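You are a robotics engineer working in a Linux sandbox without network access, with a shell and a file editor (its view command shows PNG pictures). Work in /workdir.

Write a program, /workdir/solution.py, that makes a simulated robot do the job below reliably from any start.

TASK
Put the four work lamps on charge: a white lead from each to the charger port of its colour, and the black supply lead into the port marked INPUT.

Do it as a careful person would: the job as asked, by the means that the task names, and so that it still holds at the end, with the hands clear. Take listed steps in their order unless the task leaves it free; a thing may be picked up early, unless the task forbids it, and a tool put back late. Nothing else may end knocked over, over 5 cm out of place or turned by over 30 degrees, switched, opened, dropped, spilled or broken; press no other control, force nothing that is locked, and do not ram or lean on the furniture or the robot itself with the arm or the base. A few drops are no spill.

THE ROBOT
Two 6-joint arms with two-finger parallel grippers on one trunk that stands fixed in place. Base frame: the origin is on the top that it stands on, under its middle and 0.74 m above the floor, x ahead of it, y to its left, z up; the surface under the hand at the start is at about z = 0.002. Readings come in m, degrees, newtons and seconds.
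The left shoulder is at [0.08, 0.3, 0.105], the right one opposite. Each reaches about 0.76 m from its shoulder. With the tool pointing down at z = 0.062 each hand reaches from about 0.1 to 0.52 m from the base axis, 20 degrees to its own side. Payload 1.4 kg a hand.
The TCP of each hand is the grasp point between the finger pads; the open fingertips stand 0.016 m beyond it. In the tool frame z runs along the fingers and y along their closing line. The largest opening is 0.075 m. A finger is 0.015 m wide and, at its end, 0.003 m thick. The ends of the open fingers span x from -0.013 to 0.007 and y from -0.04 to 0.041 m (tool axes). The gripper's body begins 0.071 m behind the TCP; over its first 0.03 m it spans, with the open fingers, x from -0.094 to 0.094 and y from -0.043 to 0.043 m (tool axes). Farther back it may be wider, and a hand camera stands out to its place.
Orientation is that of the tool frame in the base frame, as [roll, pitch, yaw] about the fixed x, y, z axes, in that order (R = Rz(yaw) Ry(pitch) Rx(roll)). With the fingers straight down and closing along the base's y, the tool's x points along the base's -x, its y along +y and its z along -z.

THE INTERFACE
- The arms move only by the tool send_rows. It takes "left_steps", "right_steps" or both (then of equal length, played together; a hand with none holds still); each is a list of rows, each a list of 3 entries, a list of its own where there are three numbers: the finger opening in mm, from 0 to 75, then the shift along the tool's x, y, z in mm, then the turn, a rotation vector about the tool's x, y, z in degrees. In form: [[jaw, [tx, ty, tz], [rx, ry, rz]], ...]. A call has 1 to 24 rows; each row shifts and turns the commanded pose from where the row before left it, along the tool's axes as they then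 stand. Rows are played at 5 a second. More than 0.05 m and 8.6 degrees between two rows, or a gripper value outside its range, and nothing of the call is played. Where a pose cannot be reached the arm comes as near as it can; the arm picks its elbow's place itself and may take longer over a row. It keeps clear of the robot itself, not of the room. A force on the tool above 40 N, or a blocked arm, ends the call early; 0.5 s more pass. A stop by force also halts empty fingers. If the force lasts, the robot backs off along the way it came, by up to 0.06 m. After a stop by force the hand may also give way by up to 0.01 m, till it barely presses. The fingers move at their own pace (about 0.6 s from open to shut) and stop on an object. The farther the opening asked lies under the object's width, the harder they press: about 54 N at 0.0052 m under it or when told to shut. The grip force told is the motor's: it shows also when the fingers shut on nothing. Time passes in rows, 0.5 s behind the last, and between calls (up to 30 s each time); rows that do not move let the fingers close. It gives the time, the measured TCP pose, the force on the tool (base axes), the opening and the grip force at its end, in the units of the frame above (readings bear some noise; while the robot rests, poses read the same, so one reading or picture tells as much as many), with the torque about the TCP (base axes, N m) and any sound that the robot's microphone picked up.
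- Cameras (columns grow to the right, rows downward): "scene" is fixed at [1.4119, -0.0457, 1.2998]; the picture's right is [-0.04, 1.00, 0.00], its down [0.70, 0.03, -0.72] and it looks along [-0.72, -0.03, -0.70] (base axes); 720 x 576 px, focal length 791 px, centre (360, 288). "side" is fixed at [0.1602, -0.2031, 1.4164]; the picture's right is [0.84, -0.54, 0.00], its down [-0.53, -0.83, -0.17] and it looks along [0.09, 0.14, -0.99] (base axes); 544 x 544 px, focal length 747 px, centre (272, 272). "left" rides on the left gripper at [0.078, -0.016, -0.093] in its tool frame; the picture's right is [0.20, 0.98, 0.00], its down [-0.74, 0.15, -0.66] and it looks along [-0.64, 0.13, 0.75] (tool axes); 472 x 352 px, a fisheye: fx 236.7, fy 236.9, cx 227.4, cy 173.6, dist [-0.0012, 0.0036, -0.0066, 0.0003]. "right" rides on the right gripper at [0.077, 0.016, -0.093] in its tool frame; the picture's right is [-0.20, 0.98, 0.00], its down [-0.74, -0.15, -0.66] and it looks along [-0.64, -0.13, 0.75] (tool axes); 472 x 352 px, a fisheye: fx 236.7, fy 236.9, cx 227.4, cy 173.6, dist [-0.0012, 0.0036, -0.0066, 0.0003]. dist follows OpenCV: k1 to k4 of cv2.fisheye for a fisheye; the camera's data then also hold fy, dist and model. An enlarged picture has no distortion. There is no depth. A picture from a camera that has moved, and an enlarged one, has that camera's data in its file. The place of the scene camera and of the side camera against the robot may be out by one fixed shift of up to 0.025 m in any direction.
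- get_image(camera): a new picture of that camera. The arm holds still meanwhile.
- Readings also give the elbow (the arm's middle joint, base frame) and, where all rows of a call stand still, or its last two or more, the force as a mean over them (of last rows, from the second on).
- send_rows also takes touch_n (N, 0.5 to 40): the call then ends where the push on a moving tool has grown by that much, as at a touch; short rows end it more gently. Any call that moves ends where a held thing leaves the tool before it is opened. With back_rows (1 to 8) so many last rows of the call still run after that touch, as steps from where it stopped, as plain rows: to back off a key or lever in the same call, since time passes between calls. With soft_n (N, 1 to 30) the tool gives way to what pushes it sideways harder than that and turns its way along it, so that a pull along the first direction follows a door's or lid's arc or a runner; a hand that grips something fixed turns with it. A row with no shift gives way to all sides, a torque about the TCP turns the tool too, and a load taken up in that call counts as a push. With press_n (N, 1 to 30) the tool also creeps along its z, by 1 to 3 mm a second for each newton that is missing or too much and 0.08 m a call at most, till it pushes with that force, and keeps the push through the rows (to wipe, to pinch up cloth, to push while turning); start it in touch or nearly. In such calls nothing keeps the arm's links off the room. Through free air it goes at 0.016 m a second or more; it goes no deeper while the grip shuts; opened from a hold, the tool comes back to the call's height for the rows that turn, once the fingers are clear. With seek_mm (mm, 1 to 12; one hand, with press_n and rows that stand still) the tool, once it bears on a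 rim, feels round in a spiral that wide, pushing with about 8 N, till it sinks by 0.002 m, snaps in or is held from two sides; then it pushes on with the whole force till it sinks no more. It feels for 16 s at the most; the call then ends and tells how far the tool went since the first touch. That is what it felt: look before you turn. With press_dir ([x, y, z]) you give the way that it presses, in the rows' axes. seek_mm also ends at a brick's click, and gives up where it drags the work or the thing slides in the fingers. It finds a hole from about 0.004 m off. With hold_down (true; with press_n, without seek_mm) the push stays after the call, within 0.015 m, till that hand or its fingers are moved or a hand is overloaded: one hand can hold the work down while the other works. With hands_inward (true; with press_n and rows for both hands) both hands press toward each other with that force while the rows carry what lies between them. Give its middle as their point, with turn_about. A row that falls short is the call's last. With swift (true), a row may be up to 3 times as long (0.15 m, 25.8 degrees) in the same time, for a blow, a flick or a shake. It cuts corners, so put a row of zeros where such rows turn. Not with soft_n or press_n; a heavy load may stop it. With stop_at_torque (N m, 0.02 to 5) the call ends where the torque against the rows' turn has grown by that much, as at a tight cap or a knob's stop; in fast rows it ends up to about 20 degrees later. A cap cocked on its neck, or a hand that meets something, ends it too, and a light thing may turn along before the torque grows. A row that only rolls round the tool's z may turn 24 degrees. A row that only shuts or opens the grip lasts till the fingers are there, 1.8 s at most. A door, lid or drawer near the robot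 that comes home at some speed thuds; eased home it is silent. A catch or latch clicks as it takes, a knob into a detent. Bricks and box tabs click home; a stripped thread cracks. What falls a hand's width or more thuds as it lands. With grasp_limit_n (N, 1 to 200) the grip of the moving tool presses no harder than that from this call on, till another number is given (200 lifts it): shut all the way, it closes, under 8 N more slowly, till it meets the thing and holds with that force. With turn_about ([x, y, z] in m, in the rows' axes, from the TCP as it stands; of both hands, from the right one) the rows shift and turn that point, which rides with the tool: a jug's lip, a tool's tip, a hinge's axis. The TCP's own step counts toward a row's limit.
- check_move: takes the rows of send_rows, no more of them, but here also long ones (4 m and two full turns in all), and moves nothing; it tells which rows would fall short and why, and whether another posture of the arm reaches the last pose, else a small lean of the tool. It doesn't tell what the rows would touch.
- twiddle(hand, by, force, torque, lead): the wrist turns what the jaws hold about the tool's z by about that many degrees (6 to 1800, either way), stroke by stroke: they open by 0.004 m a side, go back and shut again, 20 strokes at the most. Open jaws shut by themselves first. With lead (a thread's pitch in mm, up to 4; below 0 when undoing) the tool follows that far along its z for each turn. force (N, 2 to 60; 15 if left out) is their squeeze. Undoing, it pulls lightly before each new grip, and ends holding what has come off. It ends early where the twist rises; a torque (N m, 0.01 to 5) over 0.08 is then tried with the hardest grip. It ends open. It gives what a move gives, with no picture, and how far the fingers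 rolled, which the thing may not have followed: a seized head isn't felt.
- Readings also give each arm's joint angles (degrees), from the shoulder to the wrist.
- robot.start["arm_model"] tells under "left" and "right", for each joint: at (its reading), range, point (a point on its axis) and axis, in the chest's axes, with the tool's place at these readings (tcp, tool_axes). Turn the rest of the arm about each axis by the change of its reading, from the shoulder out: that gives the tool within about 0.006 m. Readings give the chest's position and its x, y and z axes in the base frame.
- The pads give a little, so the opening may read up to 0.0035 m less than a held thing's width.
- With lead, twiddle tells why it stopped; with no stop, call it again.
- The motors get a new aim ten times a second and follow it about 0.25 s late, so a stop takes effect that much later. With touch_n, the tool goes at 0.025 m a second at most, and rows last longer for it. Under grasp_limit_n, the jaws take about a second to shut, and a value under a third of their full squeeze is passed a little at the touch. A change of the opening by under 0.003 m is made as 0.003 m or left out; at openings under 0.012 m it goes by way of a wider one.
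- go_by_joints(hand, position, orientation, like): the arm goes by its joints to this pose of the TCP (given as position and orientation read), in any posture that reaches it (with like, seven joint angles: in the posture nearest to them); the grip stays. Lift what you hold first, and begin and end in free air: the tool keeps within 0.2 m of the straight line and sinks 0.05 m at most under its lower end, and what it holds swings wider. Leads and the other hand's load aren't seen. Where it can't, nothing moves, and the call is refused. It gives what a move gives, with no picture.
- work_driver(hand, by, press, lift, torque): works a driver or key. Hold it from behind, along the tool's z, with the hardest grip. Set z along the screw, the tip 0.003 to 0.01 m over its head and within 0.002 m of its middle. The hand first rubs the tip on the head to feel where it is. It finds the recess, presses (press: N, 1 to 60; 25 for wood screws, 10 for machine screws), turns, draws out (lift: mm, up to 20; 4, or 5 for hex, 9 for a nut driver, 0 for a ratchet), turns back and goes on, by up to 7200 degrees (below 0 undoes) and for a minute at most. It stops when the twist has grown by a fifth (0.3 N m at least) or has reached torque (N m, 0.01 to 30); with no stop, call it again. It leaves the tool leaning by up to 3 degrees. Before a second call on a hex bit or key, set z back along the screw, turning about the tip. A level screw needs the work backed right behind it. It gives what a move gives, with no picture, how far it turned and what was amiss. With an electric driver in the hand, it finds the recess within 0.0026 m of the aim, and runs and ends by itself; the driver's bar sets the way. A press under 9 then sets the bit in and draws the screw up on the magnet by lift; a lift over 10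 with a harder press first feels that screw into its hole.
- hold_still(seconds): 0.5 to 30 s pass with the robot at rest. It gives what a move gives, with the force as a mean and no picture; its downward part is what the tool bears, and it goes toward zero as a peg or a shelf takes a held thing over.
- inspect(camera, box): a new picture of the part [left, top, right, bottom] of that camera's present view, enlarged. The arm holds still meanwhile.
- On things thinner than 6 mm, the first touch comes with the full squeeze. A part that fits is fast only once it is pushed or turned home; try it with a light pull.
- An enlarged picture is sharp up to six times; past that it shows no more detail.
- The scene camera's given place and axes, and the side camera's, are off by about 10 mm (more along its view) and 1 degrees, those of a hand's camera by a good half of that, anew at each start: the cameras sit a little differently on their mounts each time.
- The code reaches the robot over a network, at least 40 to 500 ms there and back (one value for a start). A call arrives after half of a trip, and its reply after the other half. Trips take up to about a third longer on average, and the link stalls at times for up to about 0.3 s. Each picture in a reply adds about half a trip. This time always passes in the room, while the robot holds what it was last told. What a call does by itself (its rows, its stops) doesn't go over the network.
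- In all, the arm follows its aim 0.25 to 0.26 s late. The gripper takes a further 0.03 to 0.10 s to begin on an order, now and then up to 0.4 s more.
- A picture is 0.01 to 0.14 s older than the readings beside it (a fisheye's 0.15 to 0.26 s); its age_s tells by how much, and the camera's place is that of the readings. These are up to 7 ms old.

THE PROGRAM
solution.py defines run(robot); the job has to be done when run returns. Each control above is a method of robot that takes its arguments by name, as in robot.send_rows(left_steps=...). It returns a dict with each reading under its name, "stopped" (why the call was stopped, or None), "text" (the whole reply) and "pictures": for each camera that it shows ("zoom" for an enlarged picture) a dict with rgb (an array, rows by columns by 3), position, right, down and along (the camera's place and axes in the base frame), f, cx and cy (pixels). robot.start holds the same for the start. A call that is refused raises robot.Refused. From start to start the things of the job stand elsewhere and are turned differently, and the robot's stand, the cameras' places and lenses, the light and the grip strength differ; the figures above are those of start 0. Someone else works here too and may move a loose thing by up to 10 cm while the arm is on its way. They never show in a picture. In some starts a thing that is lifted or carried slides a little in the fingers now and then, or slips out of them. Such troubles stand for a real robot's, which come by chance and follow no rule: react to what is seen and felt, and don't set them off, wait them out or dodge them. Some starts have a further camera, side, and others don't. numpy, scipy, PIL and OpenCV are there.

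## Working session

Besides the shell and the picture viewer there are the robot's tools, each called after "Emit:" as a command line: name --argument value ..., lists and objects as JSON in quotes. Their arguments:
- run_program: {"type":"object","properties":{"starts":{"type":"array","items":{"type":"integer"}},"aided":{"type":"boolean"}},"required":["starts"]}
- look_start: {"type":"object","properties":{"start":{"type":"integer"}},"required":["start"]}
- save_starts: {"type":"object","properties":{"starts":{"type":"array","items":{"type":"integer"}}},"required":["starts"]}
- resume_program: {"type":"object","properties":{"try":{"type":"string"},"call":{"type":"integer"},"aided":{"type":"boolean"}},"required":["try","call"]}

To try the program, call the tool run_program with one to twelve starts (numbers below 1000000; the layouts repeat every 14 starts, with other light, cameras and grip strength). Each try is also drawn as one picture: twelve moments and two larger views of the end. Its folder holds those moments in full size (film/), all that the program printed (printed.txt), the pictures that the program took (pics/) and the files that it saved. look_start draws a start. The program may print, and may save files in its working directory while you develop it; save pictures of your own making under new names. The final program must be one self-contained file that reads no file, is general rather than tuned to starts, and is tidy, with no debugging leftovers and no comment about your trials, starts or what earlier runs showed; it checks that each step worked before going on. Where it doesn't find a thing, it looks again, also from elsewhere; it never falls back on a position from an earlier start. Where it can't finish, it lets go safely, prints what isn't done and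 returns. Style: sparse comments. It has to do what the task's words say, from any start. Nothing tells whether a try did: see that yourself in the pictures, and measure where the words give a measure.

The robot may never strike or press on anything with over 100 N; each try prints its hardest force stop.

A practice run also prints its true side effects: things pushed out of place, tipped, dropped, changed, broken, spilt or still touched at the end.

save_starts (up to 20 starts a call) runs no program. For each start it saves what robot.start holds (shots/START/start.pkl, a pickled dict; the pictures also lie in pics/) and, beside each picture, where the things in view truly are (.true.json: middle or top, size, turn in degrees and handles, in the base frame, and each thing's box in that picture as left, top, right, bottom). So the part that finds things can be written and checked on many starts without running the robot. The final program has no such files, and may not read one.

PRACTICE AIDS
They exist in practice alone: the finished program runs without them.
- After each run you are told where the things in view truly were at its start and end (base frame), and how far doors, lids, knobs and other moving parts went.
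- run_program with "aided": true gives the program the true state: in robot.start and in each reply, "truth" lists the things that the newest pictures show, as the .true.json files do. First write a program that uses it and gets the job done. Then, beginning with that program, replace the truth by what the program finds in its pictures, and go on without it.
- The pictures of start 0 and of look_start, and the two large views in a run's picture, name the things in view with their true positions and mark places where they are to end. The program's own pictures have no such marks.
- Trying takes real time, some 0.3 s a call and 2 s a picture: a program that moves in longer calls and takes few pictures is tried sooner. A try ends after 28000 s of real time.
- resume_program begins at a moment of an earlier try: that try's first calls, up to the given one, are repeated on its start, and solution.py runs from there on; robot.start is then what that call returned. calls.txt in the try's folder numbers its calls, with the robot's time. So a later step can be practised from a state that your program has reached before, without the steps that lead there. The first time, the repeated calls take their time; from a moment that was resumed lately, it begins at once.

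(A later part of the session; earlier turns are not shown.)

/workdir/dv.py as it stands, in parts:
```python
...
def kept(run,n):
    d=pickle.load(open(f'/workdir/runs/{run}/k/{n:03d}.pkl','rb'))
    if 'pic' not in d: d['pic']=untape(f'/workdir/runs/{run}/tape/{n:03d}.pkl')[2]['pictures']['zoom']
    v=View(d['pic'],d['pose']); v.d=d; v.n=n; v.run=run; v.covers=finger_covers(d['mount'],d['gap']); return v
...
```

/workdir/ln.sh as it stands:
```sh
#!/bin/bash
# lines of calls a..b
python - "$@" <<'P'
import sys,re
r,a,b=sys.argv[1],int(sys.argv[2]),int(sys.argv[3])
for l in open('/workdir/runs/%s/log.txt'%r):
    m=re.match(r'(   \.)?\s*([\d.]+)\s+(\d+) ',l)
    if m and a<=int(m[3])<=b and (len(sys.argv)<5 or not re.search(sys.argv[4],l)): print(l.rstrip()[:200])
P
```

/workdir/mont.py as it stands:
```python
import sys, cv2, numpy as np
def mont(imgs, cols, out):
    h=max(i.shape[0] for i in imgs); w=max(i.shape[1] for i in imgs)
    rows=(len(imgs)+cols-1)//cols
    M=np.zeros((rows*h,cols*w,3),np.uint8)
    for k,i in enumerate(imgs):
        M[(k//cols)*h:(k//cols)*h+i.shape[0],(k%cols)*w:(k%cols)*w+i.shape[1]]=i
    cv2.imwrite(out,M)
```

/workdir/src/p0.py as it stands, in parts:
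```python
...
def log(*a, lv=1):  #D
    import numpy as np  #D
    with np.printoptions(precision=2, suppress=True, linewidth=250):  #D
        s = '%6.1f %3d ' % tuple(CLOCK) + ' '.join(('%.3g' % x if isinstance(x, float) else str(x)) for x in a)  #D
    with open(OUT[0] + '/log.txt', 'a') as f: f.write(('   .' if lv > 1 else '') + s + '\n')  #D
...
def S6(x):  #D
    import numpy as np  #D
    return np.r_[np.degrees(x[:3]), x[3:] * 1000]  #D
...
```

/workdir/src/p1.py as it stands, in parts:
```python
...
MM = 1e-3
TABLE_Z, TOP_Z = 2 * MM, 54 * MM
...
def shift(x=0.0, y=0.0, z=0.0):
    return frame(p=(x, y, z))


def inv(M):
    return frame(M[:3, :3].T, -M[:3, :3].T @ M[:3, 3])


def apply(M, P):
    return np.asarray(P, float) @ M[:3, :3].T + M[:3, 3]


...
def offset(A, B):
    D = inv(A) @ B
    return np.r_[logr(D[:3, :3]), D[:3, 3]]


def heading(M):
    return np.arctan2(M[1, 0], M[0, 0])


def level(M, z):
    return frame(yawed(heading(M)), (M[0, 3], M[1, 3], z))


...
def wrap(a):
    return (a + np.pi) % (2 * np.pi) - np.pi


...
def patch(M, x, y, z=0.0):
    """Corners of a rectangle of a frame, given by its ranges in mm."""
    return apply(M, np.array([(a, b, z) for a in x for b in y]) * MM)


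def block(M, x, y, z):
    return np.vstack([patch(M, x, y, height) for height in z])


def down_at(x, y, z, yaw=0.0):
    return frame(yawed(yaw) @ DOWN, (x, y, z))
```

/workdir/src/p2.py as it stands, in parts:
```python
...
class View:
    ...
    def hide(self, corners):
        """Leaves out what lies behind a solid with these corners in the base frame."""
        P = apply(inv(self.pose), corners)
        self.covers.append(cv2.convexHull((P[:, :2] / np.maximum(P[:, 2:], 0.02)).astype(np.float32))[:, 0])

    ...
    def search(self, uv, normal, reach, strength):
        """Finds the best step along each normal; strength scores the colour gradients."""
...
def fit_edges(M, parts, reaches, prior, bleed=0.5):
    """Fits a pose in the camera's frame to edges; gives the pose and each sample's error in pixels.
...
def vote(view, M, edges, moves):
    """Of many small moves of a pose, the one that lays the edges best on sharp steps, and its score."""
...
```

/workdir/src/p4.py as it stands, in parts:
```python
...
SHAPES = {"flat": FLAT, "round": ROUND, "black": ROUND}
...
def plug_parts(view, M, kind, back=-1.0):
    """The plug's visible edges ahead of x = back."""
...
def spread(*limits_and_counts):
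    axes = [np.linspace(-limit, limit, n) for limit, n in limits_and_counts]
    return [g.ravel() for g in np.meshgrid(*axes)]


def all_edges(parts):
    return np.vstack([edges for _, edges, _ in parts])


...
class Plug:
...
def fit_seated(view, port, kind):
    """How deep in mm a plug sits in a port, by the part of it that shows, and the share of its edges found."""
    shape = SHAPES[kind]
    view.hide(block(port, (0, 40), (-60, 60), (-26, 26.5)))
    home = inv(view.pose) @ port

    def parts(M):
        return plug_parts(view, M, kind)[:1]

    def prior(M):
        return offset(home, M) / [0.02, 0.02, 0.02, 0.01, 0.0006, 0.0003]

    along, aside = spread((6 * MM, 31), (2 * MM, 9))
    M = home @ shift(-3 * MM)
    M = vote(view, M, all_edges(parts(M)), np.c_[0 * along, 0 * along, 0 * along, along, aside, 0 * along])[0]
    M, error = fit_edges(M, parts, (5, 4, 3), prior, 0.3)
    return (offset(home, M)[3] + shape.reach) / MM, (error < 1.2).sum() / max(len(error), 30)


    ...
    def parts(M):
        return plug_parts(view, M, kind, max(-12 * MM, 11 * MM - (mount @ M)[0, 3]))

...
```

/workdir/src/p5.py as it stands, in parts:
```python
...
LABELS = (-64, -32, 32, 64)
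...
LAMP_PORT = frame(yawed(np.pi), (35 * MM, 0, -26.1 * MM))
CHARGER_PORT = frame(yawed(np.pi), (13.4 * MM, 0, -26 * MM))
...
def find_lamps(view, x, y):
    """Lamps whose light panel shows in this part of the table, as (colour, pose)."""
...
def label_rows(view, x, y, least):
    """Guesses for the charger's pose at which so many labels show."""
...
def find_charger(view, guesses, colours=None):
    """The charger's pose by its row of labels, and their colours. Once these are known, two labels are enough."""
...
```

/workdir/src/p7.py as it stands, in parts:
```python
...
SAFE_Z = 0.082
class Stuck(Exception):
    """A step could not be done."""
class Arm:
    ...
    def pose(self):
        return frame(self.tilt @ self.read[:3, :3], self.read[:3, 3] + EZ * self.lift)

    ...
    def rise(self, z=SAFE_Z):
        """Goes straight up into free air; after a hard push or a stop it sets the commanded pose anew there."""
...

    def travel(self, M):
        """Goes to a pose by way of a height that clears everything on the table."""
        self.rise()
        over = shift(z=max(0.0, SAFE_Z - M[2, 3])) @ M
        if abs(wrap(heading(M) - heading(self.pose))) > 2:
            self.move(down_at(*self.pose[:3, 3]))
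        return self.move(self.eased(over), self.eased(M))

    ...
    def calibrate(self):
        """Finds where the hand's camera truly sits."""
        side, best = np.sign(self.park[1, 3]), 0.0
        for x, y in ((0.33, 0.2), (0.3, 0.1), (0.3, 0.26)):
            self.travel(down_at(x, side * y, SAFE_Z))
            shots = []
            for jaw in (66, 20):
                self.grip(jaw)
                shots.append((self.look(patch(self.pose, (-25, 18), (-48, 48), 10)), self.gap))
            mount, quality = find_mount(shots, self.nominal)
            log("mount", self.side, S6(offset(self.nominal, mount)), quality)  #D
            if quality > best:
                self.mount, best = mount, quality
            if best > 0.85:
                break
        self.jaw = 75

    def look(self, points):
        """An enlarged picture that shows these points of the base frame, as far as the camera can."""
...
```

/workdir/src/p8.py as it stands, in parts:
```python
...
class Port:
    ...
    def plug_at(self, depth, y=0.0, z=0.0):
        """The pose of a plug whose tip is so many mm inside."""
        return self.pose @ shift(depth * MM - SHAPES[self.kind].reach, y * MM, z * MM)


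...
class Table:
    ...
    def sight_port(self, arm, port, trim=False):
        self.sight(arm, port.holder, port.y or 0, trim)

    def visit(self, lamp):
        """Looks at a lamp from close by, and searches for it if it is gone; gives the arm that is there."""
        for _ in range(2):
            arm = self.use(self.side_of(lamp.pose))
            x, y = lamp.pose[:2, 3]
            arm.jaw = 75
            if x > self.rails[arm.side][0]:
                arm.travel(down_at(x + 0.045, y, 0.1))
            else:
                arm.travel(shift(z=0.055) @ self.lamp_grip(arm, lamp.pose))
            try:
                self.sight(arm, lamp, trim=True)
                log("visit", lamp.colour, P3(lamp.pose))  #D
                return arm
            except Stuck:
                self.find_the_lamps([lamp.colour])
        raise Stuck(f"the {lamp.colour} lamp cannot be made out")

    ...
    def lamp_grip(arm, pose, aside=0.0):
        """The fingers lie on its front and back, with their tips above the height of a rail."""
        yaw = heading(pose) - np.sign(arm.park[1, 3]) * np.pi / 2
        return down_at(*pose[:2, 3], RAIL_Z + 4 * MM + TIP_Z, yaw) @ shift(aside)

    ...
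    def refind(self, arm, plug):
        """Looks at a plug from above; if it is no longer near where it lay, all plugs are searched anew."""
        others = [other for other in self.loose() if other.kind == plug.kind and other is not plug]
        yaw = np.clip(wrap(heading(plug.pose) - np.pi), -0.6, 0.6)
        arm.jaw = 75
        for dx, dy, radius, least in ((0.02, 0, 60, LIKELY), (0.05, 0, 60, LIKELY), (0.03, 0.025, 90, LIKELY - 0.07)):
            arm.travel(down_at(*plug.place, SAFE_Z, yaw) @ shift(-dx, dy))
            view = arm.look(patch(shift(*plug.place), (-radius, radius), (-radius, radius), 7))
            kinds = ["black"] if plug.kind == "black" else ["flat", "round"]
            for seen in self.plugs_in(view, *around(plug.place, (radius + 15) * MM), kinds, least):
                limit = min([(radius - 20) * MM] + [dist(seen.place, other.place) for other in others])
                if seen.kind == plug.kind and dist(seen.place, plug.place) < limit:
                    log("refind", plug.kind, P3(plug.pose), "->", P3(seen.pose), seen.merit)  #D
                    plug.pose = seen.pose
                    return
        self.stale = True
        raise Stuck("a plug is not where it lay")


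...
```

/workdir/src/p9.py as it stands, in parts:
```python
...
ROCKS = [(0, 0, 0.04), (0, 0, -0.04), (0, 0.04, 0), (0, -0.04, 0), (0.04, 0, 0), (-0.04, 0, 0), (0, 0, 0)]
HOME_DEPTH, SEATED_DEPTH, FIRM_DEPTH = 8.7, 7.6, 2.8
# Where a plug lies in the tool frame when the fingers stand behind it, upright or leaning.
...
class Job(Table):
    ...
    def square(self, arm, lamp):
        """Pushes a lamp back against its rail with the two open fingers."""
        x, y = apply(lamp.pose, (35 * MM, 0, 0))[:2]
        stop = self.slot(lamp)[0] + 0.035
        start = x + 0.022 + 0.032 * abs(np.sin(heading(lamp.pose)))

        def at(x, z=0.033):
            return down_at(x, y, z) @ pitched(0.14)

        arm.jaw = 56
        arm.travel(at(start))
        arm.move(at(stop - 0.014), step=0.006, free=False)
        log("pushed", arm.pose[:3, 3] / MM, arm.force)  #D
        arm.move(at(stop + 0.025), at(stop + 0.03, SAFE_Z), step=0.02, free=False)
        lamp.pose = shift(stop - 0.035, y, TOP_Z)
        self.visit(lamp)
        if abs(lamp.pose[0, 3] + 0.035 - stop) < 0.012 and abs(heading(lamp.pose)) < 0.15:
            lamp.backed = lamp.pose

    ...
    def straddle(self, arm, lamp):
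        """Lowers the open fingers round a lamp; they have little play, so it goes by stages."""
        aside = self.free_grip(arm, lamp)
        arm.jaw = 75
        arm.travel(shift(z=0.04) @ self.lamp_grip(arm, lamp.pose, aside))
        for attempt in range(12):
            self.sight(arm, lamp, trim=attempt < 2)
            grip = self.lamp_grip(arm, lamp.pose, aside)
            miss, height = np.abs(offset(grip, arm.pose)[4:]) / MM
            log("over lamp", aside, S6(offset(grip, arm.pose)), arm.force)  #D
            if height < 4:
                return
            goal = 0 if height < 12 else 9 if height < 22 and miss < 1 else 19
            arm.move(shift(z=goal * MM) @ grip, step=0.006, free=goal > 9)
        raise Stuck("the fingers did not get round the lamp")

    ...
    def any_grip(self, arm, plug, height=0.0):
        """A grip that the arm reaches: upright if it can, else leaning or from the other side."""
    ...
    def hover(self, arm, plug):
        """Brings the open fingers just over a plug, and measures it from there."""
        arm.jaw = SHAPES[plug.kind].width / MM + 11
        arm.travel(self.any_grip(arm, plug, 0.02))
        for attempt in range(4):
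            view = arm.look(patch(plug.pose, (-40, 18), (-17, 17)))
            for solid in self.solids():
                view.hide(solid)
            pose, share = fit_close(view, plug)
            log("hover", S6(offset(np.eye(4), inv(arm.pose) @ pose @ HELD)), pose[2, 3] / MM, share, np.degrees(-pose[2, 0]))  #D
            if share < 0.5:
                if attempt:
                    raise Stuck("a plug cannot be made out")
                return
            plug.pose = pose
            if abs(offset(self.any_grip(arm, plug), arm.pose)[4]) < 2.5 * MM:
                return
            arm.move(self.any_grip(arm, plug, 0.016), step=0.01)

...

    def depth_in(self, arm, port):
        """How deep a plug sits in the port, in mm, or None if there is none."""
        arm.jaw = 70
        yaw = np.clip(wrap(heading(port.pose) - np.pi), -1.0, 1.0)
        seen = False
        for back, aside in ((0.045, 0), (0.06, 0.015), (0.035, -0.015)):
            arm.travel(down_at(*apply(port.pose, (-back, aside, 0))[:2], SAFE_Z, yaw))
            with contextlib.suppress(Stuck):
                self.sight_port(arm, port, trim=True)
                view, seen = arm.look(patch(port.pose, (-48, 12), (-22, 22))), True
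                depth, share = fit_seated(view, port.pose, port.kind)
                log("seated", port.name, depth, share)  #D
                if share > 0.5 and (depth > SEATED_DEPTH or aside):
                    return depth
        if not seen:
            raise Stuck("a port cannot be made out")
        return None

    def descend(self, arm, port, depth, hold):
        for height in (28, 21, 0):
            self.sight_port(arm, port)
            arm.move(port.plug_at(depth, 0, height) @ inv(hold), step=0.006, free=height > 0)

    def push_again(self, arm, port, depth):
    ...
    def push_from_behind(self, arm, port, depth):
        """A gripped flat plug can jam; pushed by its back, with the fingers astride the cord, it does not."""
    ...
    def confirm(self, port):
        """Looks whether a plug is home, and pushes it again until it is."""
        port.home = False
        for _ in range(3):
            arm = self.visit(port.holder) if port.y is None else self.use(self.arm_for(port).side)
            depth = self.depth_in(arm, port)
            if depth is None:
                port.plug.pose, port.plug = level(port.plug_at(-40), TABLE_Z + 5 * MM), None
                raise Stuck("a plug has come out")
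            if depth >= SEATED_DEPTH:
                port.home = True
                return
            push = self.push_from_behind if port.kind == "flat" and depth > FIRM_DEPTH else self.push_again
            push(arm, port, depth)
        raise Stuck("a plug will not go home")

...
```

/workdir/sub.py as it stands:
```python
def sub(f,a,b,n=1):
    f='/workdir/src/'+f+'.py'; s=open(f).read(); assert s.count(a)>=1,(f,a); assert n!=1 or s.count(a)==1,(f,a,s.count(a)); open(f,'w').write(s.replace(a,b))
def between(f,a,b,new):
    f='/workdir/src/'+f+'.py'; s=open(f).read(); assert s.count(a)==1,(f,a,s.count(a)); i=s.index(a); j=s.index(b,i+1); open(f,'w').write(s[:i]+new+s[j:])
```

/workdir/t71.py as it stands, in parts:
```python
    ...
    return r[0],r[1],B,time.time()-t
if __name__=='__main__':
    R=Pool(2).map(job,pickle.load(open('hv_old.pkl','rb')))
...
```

View /workdir/v/a.png

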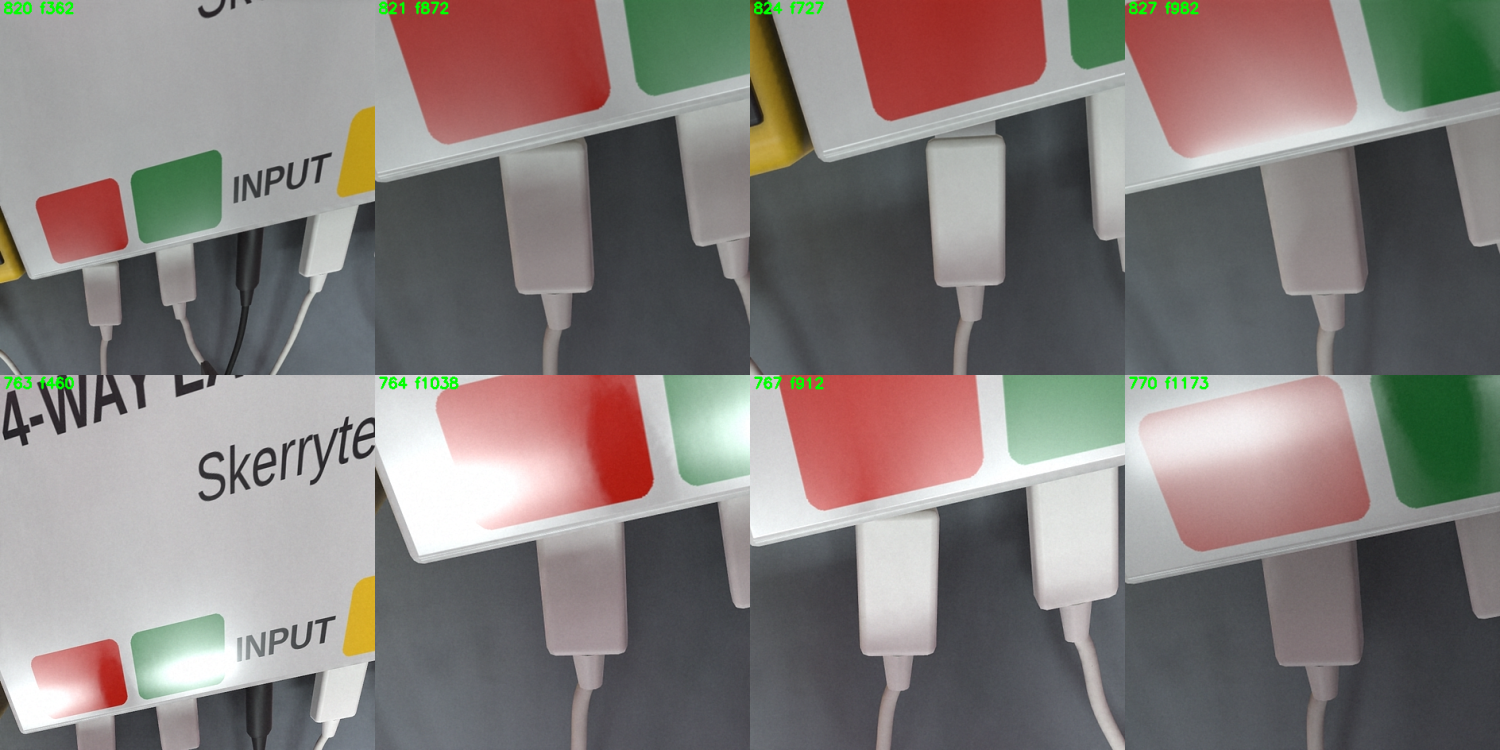

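```bash
cd /workdir && for r in 032_start100 032_start105; do echo $r; grep -v "^   \." runs/$r/log.txt | grep "SERVE\|seated\|stance\|heard\| lay \|STOPPED" | cut -c1-100 | head -64 | awk '{printf "%s | ", $0} END {print ""}' | sed 's/  */ /g'; done
```

```text
032_start100
 196.7 99 SERVE INPUT | 237.2 139 heard snap | 248.4 151 seated INPUT 8.77 1 | 248.4 151 SERVE yellow lamp | 307.3 216 seated yellow lamp 9.42 1 | 307.3 216 SERVE yellow port | 350.5 260 heard snap | 359.2 269 seated yellow port 9.3 1 | 359.2 269 SERVE red lamp | 401.8 312 heard snap | 412.6 323 seated red lamp 9.32 1 | 412.6 323 SERVE red port | 462.8 375 seated red port 4.47 1 | 464.9 378 seated red port 4.31 1 | 464.9 381 stance 28.5 6 | 506.8 427 seated red port 9.05 1 | 506.8 427 SERVE green lamp | 559.5 477 heard snap | 570.3 488 seated green lamp 9.66 1 | 570.3 488 SERVE green port | 624.5 539 seated green port 4.27 1 | 626.7 542 seated green port 4.2 1 | 626.7 543 stance 28.5 1 | 649.4 569 heard snap | 659.1 580 seated green port 9.12 1 | 659.1 580 SERVE blue lamp | 682.9 595 lay [310. 152.08] [310. 152.08] 0 | 727.5 640 heard snap | 738.4 651 seated blue lamp 9.87 1 | 738.4 651 SERVE blue port | 805.5 717 seated blue port 9.21 1 | 814.7 723 seated blue lamp 9.69 1 | 819.4 728 seated green lamp 9.58 1 | 826.1 732 seated blue port 9.24 1 | 828.4 735 seated yellow port 9.25 1 | 830.7 738 seated INPUT 7.4 1 | 832.8 741 seated INPUT 7.5 1 | 860.2 776 STOPPED right stopped in row 5 (right hand): the arm was blocked; the commanded pose is n | 863.8 779 STOPPED right stopped in row 10 (right hand): the arm was blocked; the commanded pose is | 866.7 782 STOPPED right stopped in row 8 (right hand): the arm was blocked; the commanded pose is n | 869.4 785 STOPPED right stopped in row 8 (right hand): the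 arm was blocked; the commanded pose is n | 872.9 788 STOPPED right stopped in row 10 (right hand): the arm was blocked; the commanded pose is | 876.0 791 STOPPED right stopped in row 8 (right hand): the arm was blocked; the commanded pose is n | 878.8 794 STOPPED right stopped in row 8 (right hand): the arm was blocked; the commanded pose is n | 882.1 797 STOPPED right stopped in row 10 (right hand): the arm was blocked; the commanded pose is | 885.1 800 STOPPED right stopped in row 8 (right hand): the arm was blocked; the commanded pose is n | 888.0 803 STOPPED right stopped in row 8 (right hand): the arm was blocked; the commanded pose is n | 891.0 806 STOPPED right stopped in row 8 (right hand): the arm was blocked; the commanded pose is n | 899.8 815 seated INPUT 8.54 1 | 902.1 818 seated green port 9.14 1 | 904.4 821 seated red port 5.71 0.216 | 906.5 824 seated red port 5.43 0.326 | 908.8 827 seated red port 5.56 0.167 | 915.6 834 seated yellow lamp 9.36 1 | 920.4 839 seated red lamp 9.29 1 | 920.4 839 SERVE red port | 940.9 850 heard pop | 950.3 857 SERVE red port | 1004.1 909 seated red port 4.78 1 | 1006.7 912 seated red port 4.73 1 | 1006.7 915 stance 28.5 6 | 1035.0 947 heard snap | 1045.1 955 seated red port 9.27 1 | 1053.5 961 seated blue lamp 9.65 1 | 
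032_start105
 248.0 115 SERVE INPUT | 309.6 163 heard snap | 320.2 172 seated INPUT 9.06 1 | 320.2 172 SERVE yellow lamp | 380.9 223 heard snap | 396.8 237 seated yellow lamp 9.45 1 | 396.8 237 SERVE red lamp | 453.0 281 heard snap | 466.5 292 seated red lamp 9.32 1 | 466.5 292 SERVE blue lamp | 532.8 343 heard snap | 546.1 354 seated blue lamp 9.74 1 | 546.1 354 SERVE yellow port | 574.2 369 lay [310. -21.9] [310. -31.9] 0.02 | 630.7 411 heard snap | 641.2 420 seated yellow port 9.48 1 | 641.2 420 SERVE red port | 710.9 473 seated red port 5.68 1 | 716.2 476 seated red port 5.54 1 | 716.2 479 stance 28.5 6 | 752.1 508 heard snap | 763.7 516 seated red port 9.16 1 | 763.7 516 SERVE green lamp | 793.9 532 lay [310. 158.1] [310. 158.1] 0 | 852.6 577 heard snap | 868.2 591 seated green lamp 9.81 1 | 868.2 591 SERVE green port | 941.8 648 seated green port 4.79 1 | 944.7 651 seated green port 4.7 1 | 944.7 652 stance 28.5 1 | 977.2 681 heard snap | 986.7 689 seated green port 8.95 1 | 986.7 689 SERVE blue port | 1041.2 727 heard snap | 1058.0 737 seated blue port 9.31 1 | 1068.5 743 seated blue lamp 9.55 1 | 1074.5 748 seated green lamp 9.44 1 | 1082.4 752 seated blue port 9.25 1 | 1085.7 755 seated yellow port 9.14 1 | 1088.9 758 seated INPUT 7.8 0.979 | 1092.1 761 seated green port 8.92 1 | 1095.3 764 seated red port 7.66 0.158 | 1098.3 767 seated red port 5.55 0.214 | 1101.5 770 seated red port 4.46 0.121 | 1112.1 777 seated yellow lamp 9.37 1 | 1118.3 782 seated red lamp 9.39 1 | 1118.3 782 SERVE red port | 1142.9 793 heard pop | 1147.3 796 STOPPED right stopped in row 2 (right hand): the held thing left the tool; the commanded | 1157.9 803 lay [ 310. -191.9] [ 310. -191.9] 0 | 1216.7 847 heard snap | 1227.6 856 seated red port 9.36 1 | 1237.2 862 seated blue lamp 9.67 1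 | 1243.4 867 seated green lamp 9.43 1 | 1251.2 871 seated blue port 9.33 1 | 1254.5 874 seated yellow port 9.18 1 | 1257.7 877 seated INPUT 7.57 1 | 1260.7 880 seated INPUT 7.64 1 | 1263.8 883 seated green port 8.78 1 | 1266.9 886 seated red port 9.32 1 | 1273.0 891 seated yellow lamp 9.3 1 | 1279.1 896 seated red lamp 9.3 1 | 
```

```bash
cd /workdir && ./ln.sh 032_start105 612 692 " short |move |trim|tip " | grep "pic" | awk '{print $3, $NF}' | tr '\n' ';' | cut -c1-1800; cat vw.py
```

```text
612 tip/sight_port/sight;614 tip/sight_port/sight;616 tip/sight_port/sight;618 tip/sight_port/sight;620 tip/sight_port/sight;622 tip/sight_port/sight;625 tip/sight_port/sight;628 tip/sight_port/sight;631 tip/sight_port/sight;634 tip/sight_port/sight;637 tip/sight_port/sight;640 tip/sight_port/sight;647 depth_in/sight_port/sight;648 serve/confirm/depth_in;650 depth_in/sight_port/sight;651 serve/confirm/depth_in;653 descend/sight_port/sight;655 descend/sight_port/sight;657 descend/sight_port/sight;660 push_from_behind/sight_port/sight;662 push_from_behind/sight_port/sight;664 tip/sight_port/sight;667 tip/sight_port/sight;670 tip/sight_port/sight;673 tip/sight_port/sight;676 tip/sight_port/sight;679 tip/sight_port/sight;682 tip/sight_port/sight;688 depth_in/sight_port/sight;689 serve/confirm/depth_in;692 settle/visit/sight;
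from dv import *
run=sys.argv[1]; cols=int(sys.argv[3]) if len(sys.argv)>3 else 4
V=allkept(run) if sys.argv[2]=='all' else [kept(run,int(x)) for x in sys.argv[2].split(',')]
ims=[]
for v in V:
    if sys.argv[2]=='all' and 'calib' in v.d['who']: continue
    im=u8(v.rgb); cv2.putText(im,'%d f%d'%(v.n,v.f),(4,16),0,.6,(0,255,0),2); ims.append(im)
mont(ims,cols,'/workdir/v/a.png')
```

```bash
cd /workdir && python vw.py 032_start105 612,622,640,647,655,657,660,662,664,679,682,688 4 && python - <<'EOF'
import cv2,numpy as np
m=cv2.imread('v/a.png'); cv2.imwrite('v/a.png',cv2.resize(m,None,fx=1600/m.shape[1],fy=1600/m.shape[1],interpolation=cv2.INTER_AREA))
EOF
```

```text
(no output)
```

View /workdir/v/a.png

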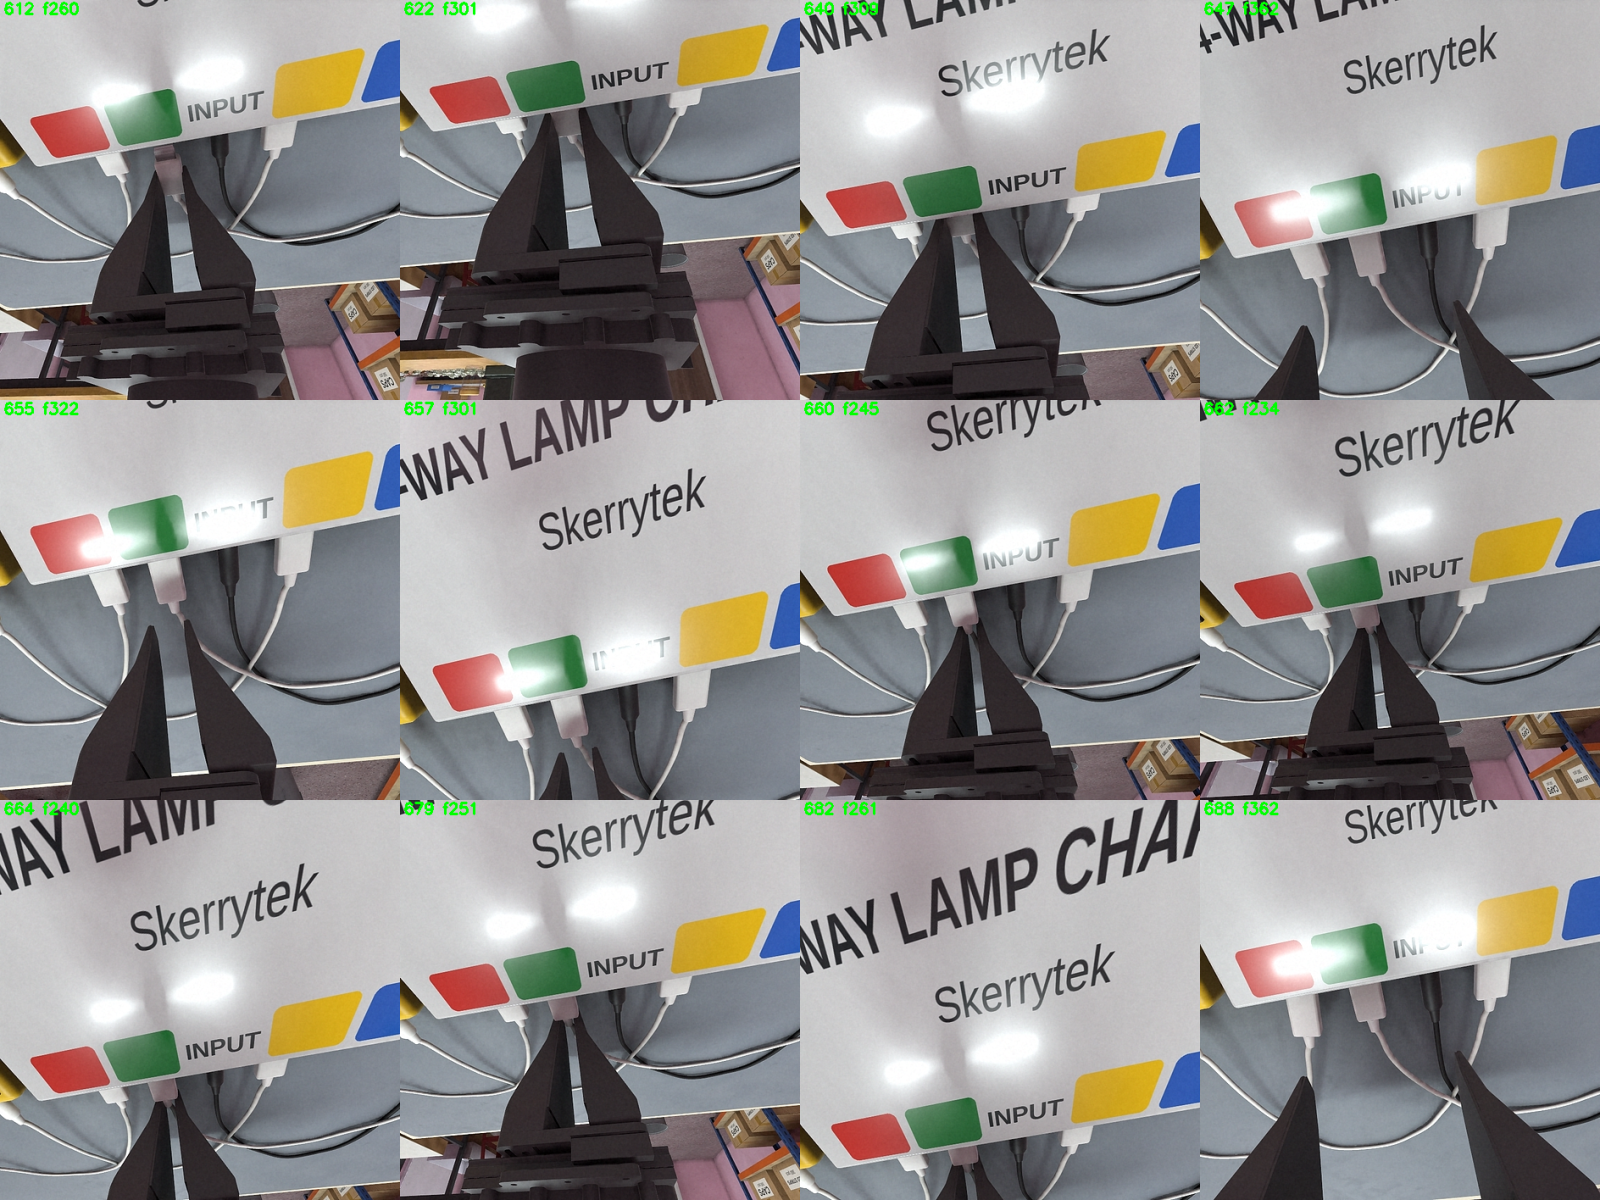

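```bash
cd /workdir && python - <<'EOF'
import re,glob,numpy as np
pre=[];post=[]
for f in sorted(glob.glob('runs/02[5-6]_start*/log.txt')+glob.glob('runs/03[0-2]_start*/log.txt')):
    last=None; snap=False; name=''
    for l in open(f):
        if l.startswith('   .'): continue
        if 'SERVE' in l: name=l.split('SERVE')[1].strip()
        if 'heard snap' in l: snap=True
        m=re.search(r'push (\d+) \[.*?\] \[\s*(\S+)',l)
        if m:
            d=float(m[2])
            if snap: 
                if last is not None: pre.append((last,name,f[5:-8],l.split()[1]))
                post.append(d); snap=False
            last=d
        elif 'seated' in l or 'lined' in l: last=None
pre.sort(reverse=True); print(pre[:12]); print(np.percentile(post,[0,1,5,25,50,95]))
EOF
```

```text
[(7.92, 'yellow lamp', '026_start32', '284'), (7.92, 'blue port', '025_start34', '640'), (7.78, 'green lamp', '032_start111', '312'), (7.73, 'yellow lamp', '032_start108', '259'), (7.72, 'blue lamp', '032_start100', '641'), (7.59, 'green lamp', '026_start54', '289'), (7.52, 'red port', '026_start32', '751'), (7.5, 'INPUT', '032_start105', '164'), (7.48, 'blue lamp', '026_start32', '809'), (7.47, 'INPUT', '026_start32', '206'), (7.46, 'green lamp', '032_start103', '434'), (7.37, 'blue lamp', '031_start22', '485')]
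[2.58   7.6986 8.213  9.165  9.32   9.55  ]
```

```bash
cd /workdir && python - <<'EOF'
import re,glob,numpy as np,collections
D=collections.defaultdict(list)
for f in sorted(glob.glob('runs/02[5-6]_start*/log.txt')+glob.glob('runs/03[0-2]_start*/log.txt')):
    fresh=False
    for l in open(f):
        if l.startswith('   .'): continue
        if ' push ' in l: fresh=True
        m=re.search(r'seated (.*) (\S+) (\S+)$',l)
        if m:
            if fresh and float(m[2])>6: D[m[1].split()[-1]].append((float(m[2]),f[5:-8],l.split()[1]))
            fresh=False
for k,v in D.items(): v.sort(); print(k,len(v),v[:8],np.median([x[0] for x in v]))
EOF
```

```text
INPUT 30 [(8.3, '032_start108', '128'), (8.34, '025_start34', '153'), (8.34, '026_start32', '218'), (8.42, '032_start106', '133'), (8.47, '025_start29', '126'), (8.51, '032_start107', '189'), (8.54, '032_start100', '815'), (8.57, '031_start40', '130')] 8.675
lamp 115 [(8.31, '026_start45', '371'), (8.59, '025_start41', '251'), (8.73, '032_start106', '198'), (9.07, '025_start41', '354'), (9.12, '026_start40', '192'), (9.15, '032_start103', '338'), (9.16, '026_start54', '444'), (9.16, '032_start106', '315')] 9.45
port 117 [(7.15, '026_start32', '689'), (8.81, '032_start104', '313'), (8.83, '031_start40', '736'), (8.86, '026_start40', '280'), (8.87, '031_start40', '290'), (8.88, '032_start109', '333'), (8.89, '025_start32', '457'), (8.91, '032_start110', '407')] 9.26
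```

```bash
cd /workdir && python - <<'EOF'
from sub import *
sub('p7','''    def travel(self, M):
        """Goes to a pose by way of a height that clears everything on the table."""
        self.rise()
''','''    def travel(self, M, jaw=None):
        """Goes to a pose by way of a height that clears everything on the table; the fingers move only up there."""
        self.rise()
        self.jaw = jaw or self.jaw
''')
sub('p7','''                break
        self.jaw = 75
''','''                break
''')
sub('p8','''        arm.jaw = 75
        arm.travel(down_at(x, y, z, yaw))
''','''        arm.travel(down_at(x, y, z, yaw), 75)
''')
sub('p8','''            arm.jaw = 75
            if x > self.rails[arm.side][0]:
                arm.travel(down_at(x + 0.045, y, 0.1))
            else:
                arm.travel(shift(z=0.055) @ self.lamp_grip(arm, lamp.pose))
''','''            if x > self.rails[arm.side][0]:
                arm.travel(down_at(x + 0.045, y, 0.1), 75)
            else:
                arm.travel(shift(z=0.055) @ self.lamp_grip(arm, lamp.pose), 75)
''')
sub('p8','''        arm.jaw = 75
        for dx, dy, radius, least''','''        for dx, dy, radius, least''')
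sub('p8','SAFE_Z, yaw) @ shift(-dx, dy))','SAFE_Z, yaw) @ shift(-dx, dy), 75)')
sub('p9','''        arm.jaw = 56
        arm.travel(at(start))
''','''        arm.travel(at(start), 56)
''')
sub('p9','''        arm.jaw = 75
        arm.travel(shift(z=0.04) @ self.lamp_grip(arm, lamp.pose, aside))
''','''        arm.travel(shift(z=0.04) @ self.lamp_grip(arm, lamp.pose, aside), 75)
''')
sub('p9','''        arm.jaw = SHAPES[plug.kind].width / MM + 11
        arm.travel(self.any_grip(arm, plug, 0.02))
''','''        arm.travel(self.any_grip(arm, plug, 0.02), SHAPES[plug.kind].width / MM + 11)
''')
sub('p9','HOME_DEPTH, SEATED_DEPTH, FIRM_DEPTH = 8.7, 7.6, 2.8','HOME_DEPTH, SEATED_DEPTH, FIRM_DEPTH = 8.4, 8.0, 2.8')
between('p9','    def depth_in(','    def descend','''    def seat_in(self, arm, port):
        """How deep (mm) and how far askew a plug sits in the port, or None if there is none."""
        yaw = np.clip(wrap(heading(port.pose) - np.pi), -1.0, 1.0)
        seen, seat = False, None
        for back, aside in ((0.045, 0), (0.06, 0.015), (0.035, -0.015)):
            arm.travel(down_at(*apply(port.pose, (-back, aside, 0))[:2], SAFE_Z, yaw), 70)
            with contextlib.suppress(Stuck):
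                self.sight_port(arm, port, trim=True)
                view, seen = arm.look(patch(port.pose, (-48, 12), (-22, 22))), True
                depth, skew, share = fit_seated(view, port.pose, port.kind)
                log("seated", port.name, depth, np.degrees(skew), share)  #D
                if share > 0.5:
                    seat = depth, skew
                    if depth > SEATED_DEPTH or aside:
                        break
        if not seen:
            raise Stuck("a port cannot be made out")
        return seat

''')
between('p9','''            depth = self.depth_in(arm, port)''','''        raise Stuck("a plug will not go home")''','''            seat = self.seat_in(arm, port)
            if seat is None:
                port.plug.pose, port.plug = level(port.plug_at(-40), TABLE_Z + 5 * MM), None
                raise Stuck("a plug has come out")
            depth, skew = seat
            if depth >= SEATED_DEPTH:
                port.home = True
                return
            if port.kind == "flat" and depth > FIRM_DEPTH and skew < 0.1:
                self.push_from_behind(arm, port, depth)
            else:
                self.push_again(arm, port, depth)
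''')
sub('p4','''    """How deep in mm a plug sits in a port, by the part of it that shows, and the share of its edges found."""''','''    """How deep (mm) and how far askew a plug sits in a port, and the share of its edges that was found."""''')
sub('p4','/ [0.02, 0.02, 0.02, 0.01, 0.0006, 0.0003]','/ [0.02, 0.02, 0.08, 0.01, 0.0008, 0.0003]')
sub('p4','''    along, aside = spread((6 * MM, 31), (2 * MM, 9))
    M = home @ shift(-3 * MM)
    M = vote(view, M, all_edges(parts(M)), np.c_[0 * along, 0 * along, 0 * along, along, aside, 0 * along])[0]
    M, error = fit_edges(M, parts, (5, 4, 3), prior, 0.3)
    return (offset(home, M)[3] + shape.reach) / MM, (error < 1.2).sum() / max(len(error), 30)
''','''    along, aside, skew = spread((6 * MM, 31), (2.5 * MM, 11), (0.24, 17))
    M = home @ shift(-3 * MM)
    M = vote(view, M, all_edges(parts(M)), np.c_[0 * along, 0 * along, skew, along, aside, 0 * along])[0]
    M, error = fit_edges(M, parts, (5, 4, 3), prior, 0.3)
    off = offset(home, M)
    return (off[3] + shape.reach) / MM, abs(off[2]), (error < 1.2).sum() / max(len(error), 30)
''')
EOF
grep -n "\.jaw" src/*.py; grep -n "fit_seated" t*.py | head
```

```text
src/p7.py:26:        self.jaw, self.adrift, self.heard = 75.0, False, ""
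src/p7.py:107:                rows.append([float(self.jaw), (R.T @ move / n / MM).tolist(), np.degrees(R.T @ turn / n).tolist()])
src/p7.py:169:        self.jaw = jaw or self.jaw
src/p7.py:232:        self.jaw = jaw
src/p9.py:358:        arm.jaw = SHAPES[port.kind].width / MM + 10
src/p9.py:379:        arm.jaw = 16
src/p9.py:386:        arm.jaw = 14
```

```bash
cd /workdir && cat > t72.py <<'EOF'
from dv import *
import re
from multiprocessing import Pool
cv2.setNumThreads(1)
COL=['red','green','yellow','blue']
def job(a):
    run,n,name,d0,s0=a
    try: v0=kept(run,n-1)
    except Exception: return None
    v=kept(run,n); c=v0.pose[:3,3]
    if 'lamp' in name:
        M=dict(find_lamps(v0,(0.12,0.26),(c[1]-0.1,c[1]+0.1))).get(name.split()[0]); kind='round'
        if M is None: return None
        P=M@LAMP_PORT
    else:
        y=0 if name=='INPUT' else LABELS[COL.index(name.split()[0])]; kind='black' if y==0 else 'flat'
        M=find_charger(v0,label_rows(v0,(0.15,0.26),(-0.3,-0.05),2),COL)[0]
        if M is None: return None
        P=M@shift(y=y*MM)@CHARGER_PORT
    P=v.pose@inv(v0.pose)@P
    return a,fit_seated(v,P,kind)
if __name__=='__main__':
    J=[]
    for f in sorted(glob.glob('runs/032_start*/log.txt')+glob.glob('runs/031_start*/log.txt')):
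        for m in re.finditer(r'(\d+) seated (.*) (\S+) (\S+)\n',open(f).read()): J.append((f[5:-8],int(m[1]),m[2],float(m[3]),float(m[4])))
    R=[r for r in Pool(2).map(job,J) if r]; pickle.dump(R,open('seat.pkl','wb')); print(len(J),len(R))
    print('diff',np.percentile([r[1][0]-r[0][3] for r in R],[1,5,50,95,99]),'skew',np.degrees(np.percentile([r[1][1] for r in R],[50,75,90,95,99])))
    for a,(d,k,s) in R:
        if abs(d-a[3])>0.4 or k>0.05 or s<0.9: print(a,'%.2f %.1f %.2f'%(d,np.degrees(k),s))
EOF
time python t72.py
```

```text
361 360
diff [-3.52 -0.19  0.01  0.05  0.81] skew [ 0.36  0.79  1.39  4.17 13.72]
('031_start17', 841, 'blue port', 7.77, 0.18) 4.34 14.1 0.21
('031_start17', 844, 'blue port', 4.69, 0.186) 0.21 13.6 0.19
('031_start17', 847, 'blue port', 6.37, 0.0484) 7.42 5.8 0.18
('031_start17', 919, 'INPUT', 8.07, 1.0) 8.07 2.9 1.00
('031_start19', 802, 'blue port', 6.2, 0.162) 5.94 7.8 0.13
('031_start19', 805, 'blue port', 4.12, 0.209) 8.38 14.0 0.21
('031_start19', 808, 'blue port', 10.7, 0.04) 8.66 13.8 0.17
('031_start22', 680, 'blue port', 7.54, 0.259) 11.88 14.1 0.25
('031_start22', 683, 'blue port', 6.97, 0.278) 3.32 10.6 0.25
('031_start22', 686, 'blue port', 7.6, 0.069) 6.51 10.8 0.13
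('031_start40', 847, 'red port', 0.617, 0.207) -0.49 7.7 0.27
('031_start40', 850, 'red port', -0.575, 0.224) 5.25 11.6 0.22
('031_start40', 853, 'red port', 2.28, 0.139) 1.96 2.1 0.22
('031_start40', 934, 'yellow port', 8.45, 1.0) 8.45 4.1 1.00
('032_start100', 427, 'red port', 9.05, 1.0) 5.68 1.1 0.68
('032_start100', 738, 'INPUT', 7.4, 1.0) 7.46 3.4 1.00
('032_start100', 741, 'INPUT', 7.5, 1.0) 7.51 3.5 1.00
('032_start100', 821, 'red port', 5.71, 0.216) 5.52 9.3 1.00
('032_start100', 824, 'red port', 5.43, 0.326) 5.43 9.2 0.99
('032_start100', 827, 'red port', 5.56, 0.167) 5.36 9.4 1.00
('032_start100', 979, 'green port', 8.12, 1.0) 5.03 3.7 0.71
('032_start100', 982, 'red port', 9.19, 1.0) 6.90 1.3 0.77
('032_start100', 987, 'yellow lamp', 9.38, 1.0) 7.29 0.5 0.86
('032_start102', 369, 'red lamp', 9.39, 1.0) 3.83 0.6 0.68
('032_start104', 751, 'yellow port', 8.48, 1.0) 8.43 4.2 1.00
('032_start105', 758, 'INPUT', 7.8, 0.979) 7.87 3.2 0.98
('032_start105', 764, 'red port', 7.66, 0.158) 5.13 10.3 1.00
('032_start105', 767, 'red port', 5.55, 0.214) 5.14 10.2 1.00
('032_start105', 770, 'red port', 4.46, 0.121) 5.10 10.4 1.00
('032_start105', 877, 'INPUT', 7.57, 1.0) 7.62 3.1 1.00
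('032_start105', 880, 'INPUT', 7.64, 1.0) 7.66 3.1 1.00
('032_start107', 506, 'green lamp', 9.5, 1.0) 4.51 0.8 0.72
('032_start108', 769, 'yellow port', 8.34, 1.0) 8.32 4.1 1.00
('032_start110', 691, 'yellow port', 8.33, 1.0) 8.31 4.2 1.00
('032_start110', 694, 'INPUT', 7.9, 1.0) 7.98 3.3 1.00
('032_start111', 447, 'red lamp', 9.26, 1.0) 6.91 0.6 0.84
real	1m24.536s
user	2m33.952s
sys	0m6.691s
```

```bash
cd /workdir && cat > t73.py <<'EOF'
from t72 import *
import t72
ims=[]
def fs(view,port,kind):
    shape = SHAPES[kind]
    view.hide(block(port, (0, 40), (-60, 60), (-26, 26.5)))
    home = inv(view.pose) @ port
    parts=lambda M: plug_parts(view, M, kind)[:1]
    prior=lambda M: offset(home, M) / [0.02, 0.02, 0.08, 0.01, 0.0008, 0.0003]
    out=[]
    for k,ns in ((0,1),(0.24,17),(0.24,33)):
        along, aside, skew = spread((6 * MM, 31), (2.5 * MM, 11), (k, ns))
        M = home @ shift(-3 * MM)
        M,sc = vote(view, M, all_edges(parts(M)), np.c_[0 * along, 0 * along, skew, along, aside, 0 * along]); V=offset(home,M)
        M, error = fit_edges(M, parts, (5, 4, 3), prior, 0.3); off=offset(home,M)
        out.append('%.2f %s -> %s %.2f'%(sc,S6(V)[2:5],S6(off)[2:5],(error < 1.2).sum() / max(len(error), 30)))
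    return out
t72.fit_seated=fs
for a in [('032_start100', 427, 'red port', 9.05, 1.0),('032_start100', 979, 'green port', 8.12, 1.0),('032_start100', 982, 'red port', 9.19, 1.0),('032_start100', 987, 'yellow lamp', 9.38, 1.0),('032_start102', 369, 'red lamp', 9.39, 1.0),('032_start107', 506, 'green lamp', 9.5, 1.0),('032_start111', 447, 'red lamp', 9.26, 1.0)]:
    print(t72.job(a))
EOF
python t73.py
```

```text
(('032_start100', 427, 'red port', 9.05, 1.0), ['2.27 [ 0.   0.2 -0.5] -> [1.1  0.07 0.07] 1.00', '2.37 [ 1.72 -3.4  -0.  ] -> [ 1.1  -3.32 -0.  ] 0.68', '3.16 [ 0.86  0.2  -0.  ] -> [1.11 0.07 0.07] 1.00'])
(('032_start100', 979, 'green port', 8.12, 1.0), ['2.04 [ 0. -1. -1.] -> [ 3.87 -0.88 -0.12] 1.00', '2.50 [ 3.44 -5.8  -0.5 ] -> [ 3.71 -3.97 -0.32] 0.71', '3.02 [ 4.3 -1.  -0. ] -> [ 3.87 -0.88 -0.12] 1.00'])
(('032_start100', 982, 'red port', 9.19, 1.0), ['2.31 [ 0.   0.2 -0.5] -> [1.36 0.2  0.14] 1.00', '2.55 [ 1.72 -2.6   0.  ] -> [ 1.33 -2.1   0.08] 0.77', '3.20 [0.86 0.2  0.  ] -> [1.36 0.2  0.14] 1.00'])
(('032_start100', 987, 'yellow lamp', 9.38, 1.0), ['2.20 [ 0.  -0.2  0. ] -> [ 0.56  0.35 -0.09] 1.00', '2.38 [ 1.72 -5.   -0.  ] -> [ 0.53 -1.76 -0.12] 0.86', '3.28 [0.86 0.2  0.  ] -> [ 0.56  0.35 -0.09] 1.00'])
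(('032_start102', 369, 'red lamp', 9.39, 1.0), ['2.21 [ 0.   0.2 -0.5] -> [ 0.7   0.35 -0.09] 1.00', '2.32 [ 1.72 -4.6   0.  ] -> [ 0.65 -5.22 -0.16] 0.68', '3.22 [0.86 0.2  0.  ] -> [ 0.71  0.36 -0.09] 1.00'])
(('032_start107', 506, 'green lamp', 9.5, 1.0), ['2.38 [ 0.  -0.2  0. ] -> [0.77 0.44 0.01] 1.00', '2.41 [ 1.72 -5.4  -0.  ] -> [ 0.81 -4.54 -0.06] 0.72', '3.31 [0.86 0.2  0.  ] -> [0.77 0.44 0.01] 1.00'])
(('032_start111', 447, 'red lamp', 9.26, 1.0), ['2.29 [ 0.  -0.6  0. ] -> [ 0.65  0.24 -0.09] 1.00', '2.46 [ 1.72 -3.    0.  ] -> [ 0.64 -2.14 -0.12] 0.84', '3.18 [ 0.86 -0.2   0.  ] -> [ 0.64  0.24 -0.09] 1.00'])
```

```bash
cd /workdir && python - <<'EOF'
from sub import *
between('p4','''    along, aside, skew = spread((6 * MM, 31)''','''    off = offset(home, M)''','''    M = home @ shift(-3 * MM)
    for ranges in (((6 * MM, 13), (2.5 * MM, 21), (0.24, 33)), ((7 * MM, 71), (0, 1), (0, 1))):
        along, aside, skew = spread(*ranges)
        M = vote(view, M, all_edges(parts(M)), np.c_[0 * along, 0 * along, skew, along, aside, 0 * along])[0]
        M, error = fit_edges(M, parts, (5, 4, 3), prior, 0.3)
''')
EOF
time python t72.py
```

```text
361 360
diff [-2.75 -0.04  0.01  0.05  0.93] skew [ 0.36  0.78  1.4   4.17 13.02]
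('031_start17', 841, 'blue port', 7.77, 0.18) 2.66 15.2 0.23
('031_start17', 844, 'blue port', 4.69, 0.186) 0.25 13.5 0.19
('031_start17', 847, 'blue port', 6.37, 0.0484) 7.73 12.7 0.22
('031_start17', 919, 'INPUT', 8.07, 1.0) 8.06 2.9 1.00
('031_start19', 802, 'blue port', 6.2, 0.162) 5.86 5.3 0.19
('031_start19', 805, 'blue port', 4.12, 0.209) 7.23 14.9 0.18
('031_start19', 808, 'blue port', 10.7, 0.04) 7.64 5.4 0.16
('031_start22', 680, 'blue port', 7.54, 0.259) 11.71 14.7 0.27
('031_start22', 683, 'blue port', 6.97, 0.278) 3.35 9.6 0.20
('031_start22', 686, 'blue port', 7.6, 0.069) 6.34 11.1 0.16
('031_start40', 847, 'red port', 0.617, 0.207) -0.06 4.8 0.24
('031_start40', 850, 'red port', -0.575, 0.224) 5.30 11.0 0.21
('031_start40', 853, 'red port', 2.28, 0.139) 1.96 2.4 0.19
('031_start40', 934, 'yellow port', 8.45, 1.0) 8.44 4.1 1.00
('032_start100', 738, 'INPUT', 7.4, 1.0) 7.46 3.4 1.00
('032_start100', 741, 'INPUT', 7.5, 1.0) 7.52 3.5 1.00
('032_start100', 821, 'red port', 5.71, 0.216) 5.52 9.3 1.00
('032_start100', 824, 'red port', 5.43, 0.326) 5.44 9.2 0.99
('032_start100', 827, 'red port', 5.56, 0.167) 5.36 9.4 1.00
('032_start100', 979, 'green port', 8.12, 1.0) 8.12 3.9 1.00
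('032_start104', 751, 'yellow port', 8.48, 1.0) 8.43 4.2 1.00
('032_start105', 758, 'INPUT', 7.8, 0.979) 7.87 3.2 0.98
('032_start105', 764, 'red port', 7.66, 0.158) 5.13 10.3 1.00
('032_start105', 767, 'red port', 5.55, 0.214) 5.14 10.2 1.00
('032_start105', 770, 'red port', 4.46, 0.121) 5.09 10.4 1.00
('032_start105', 877, 'INPUT', 7.57, 1.0) 7.62 3.1 1.00
('032_start105', 880, 'INPUT', 7.64, 1.0) 7.66 3.1 1.00
('032_start108', 769, 'yellow port', 8.34, 1.0) 8.32 4.1 1.00
('032_start110', 691, 'yellow port', 8.33, 1.0) 8.31 4.2 1.00
('032_start110', 694, 'INPUT', 7.9, 1.0) 7.98 3.3 1.00
real	1m48.561s
user	3m5.520s
sys	0m7.623s
```

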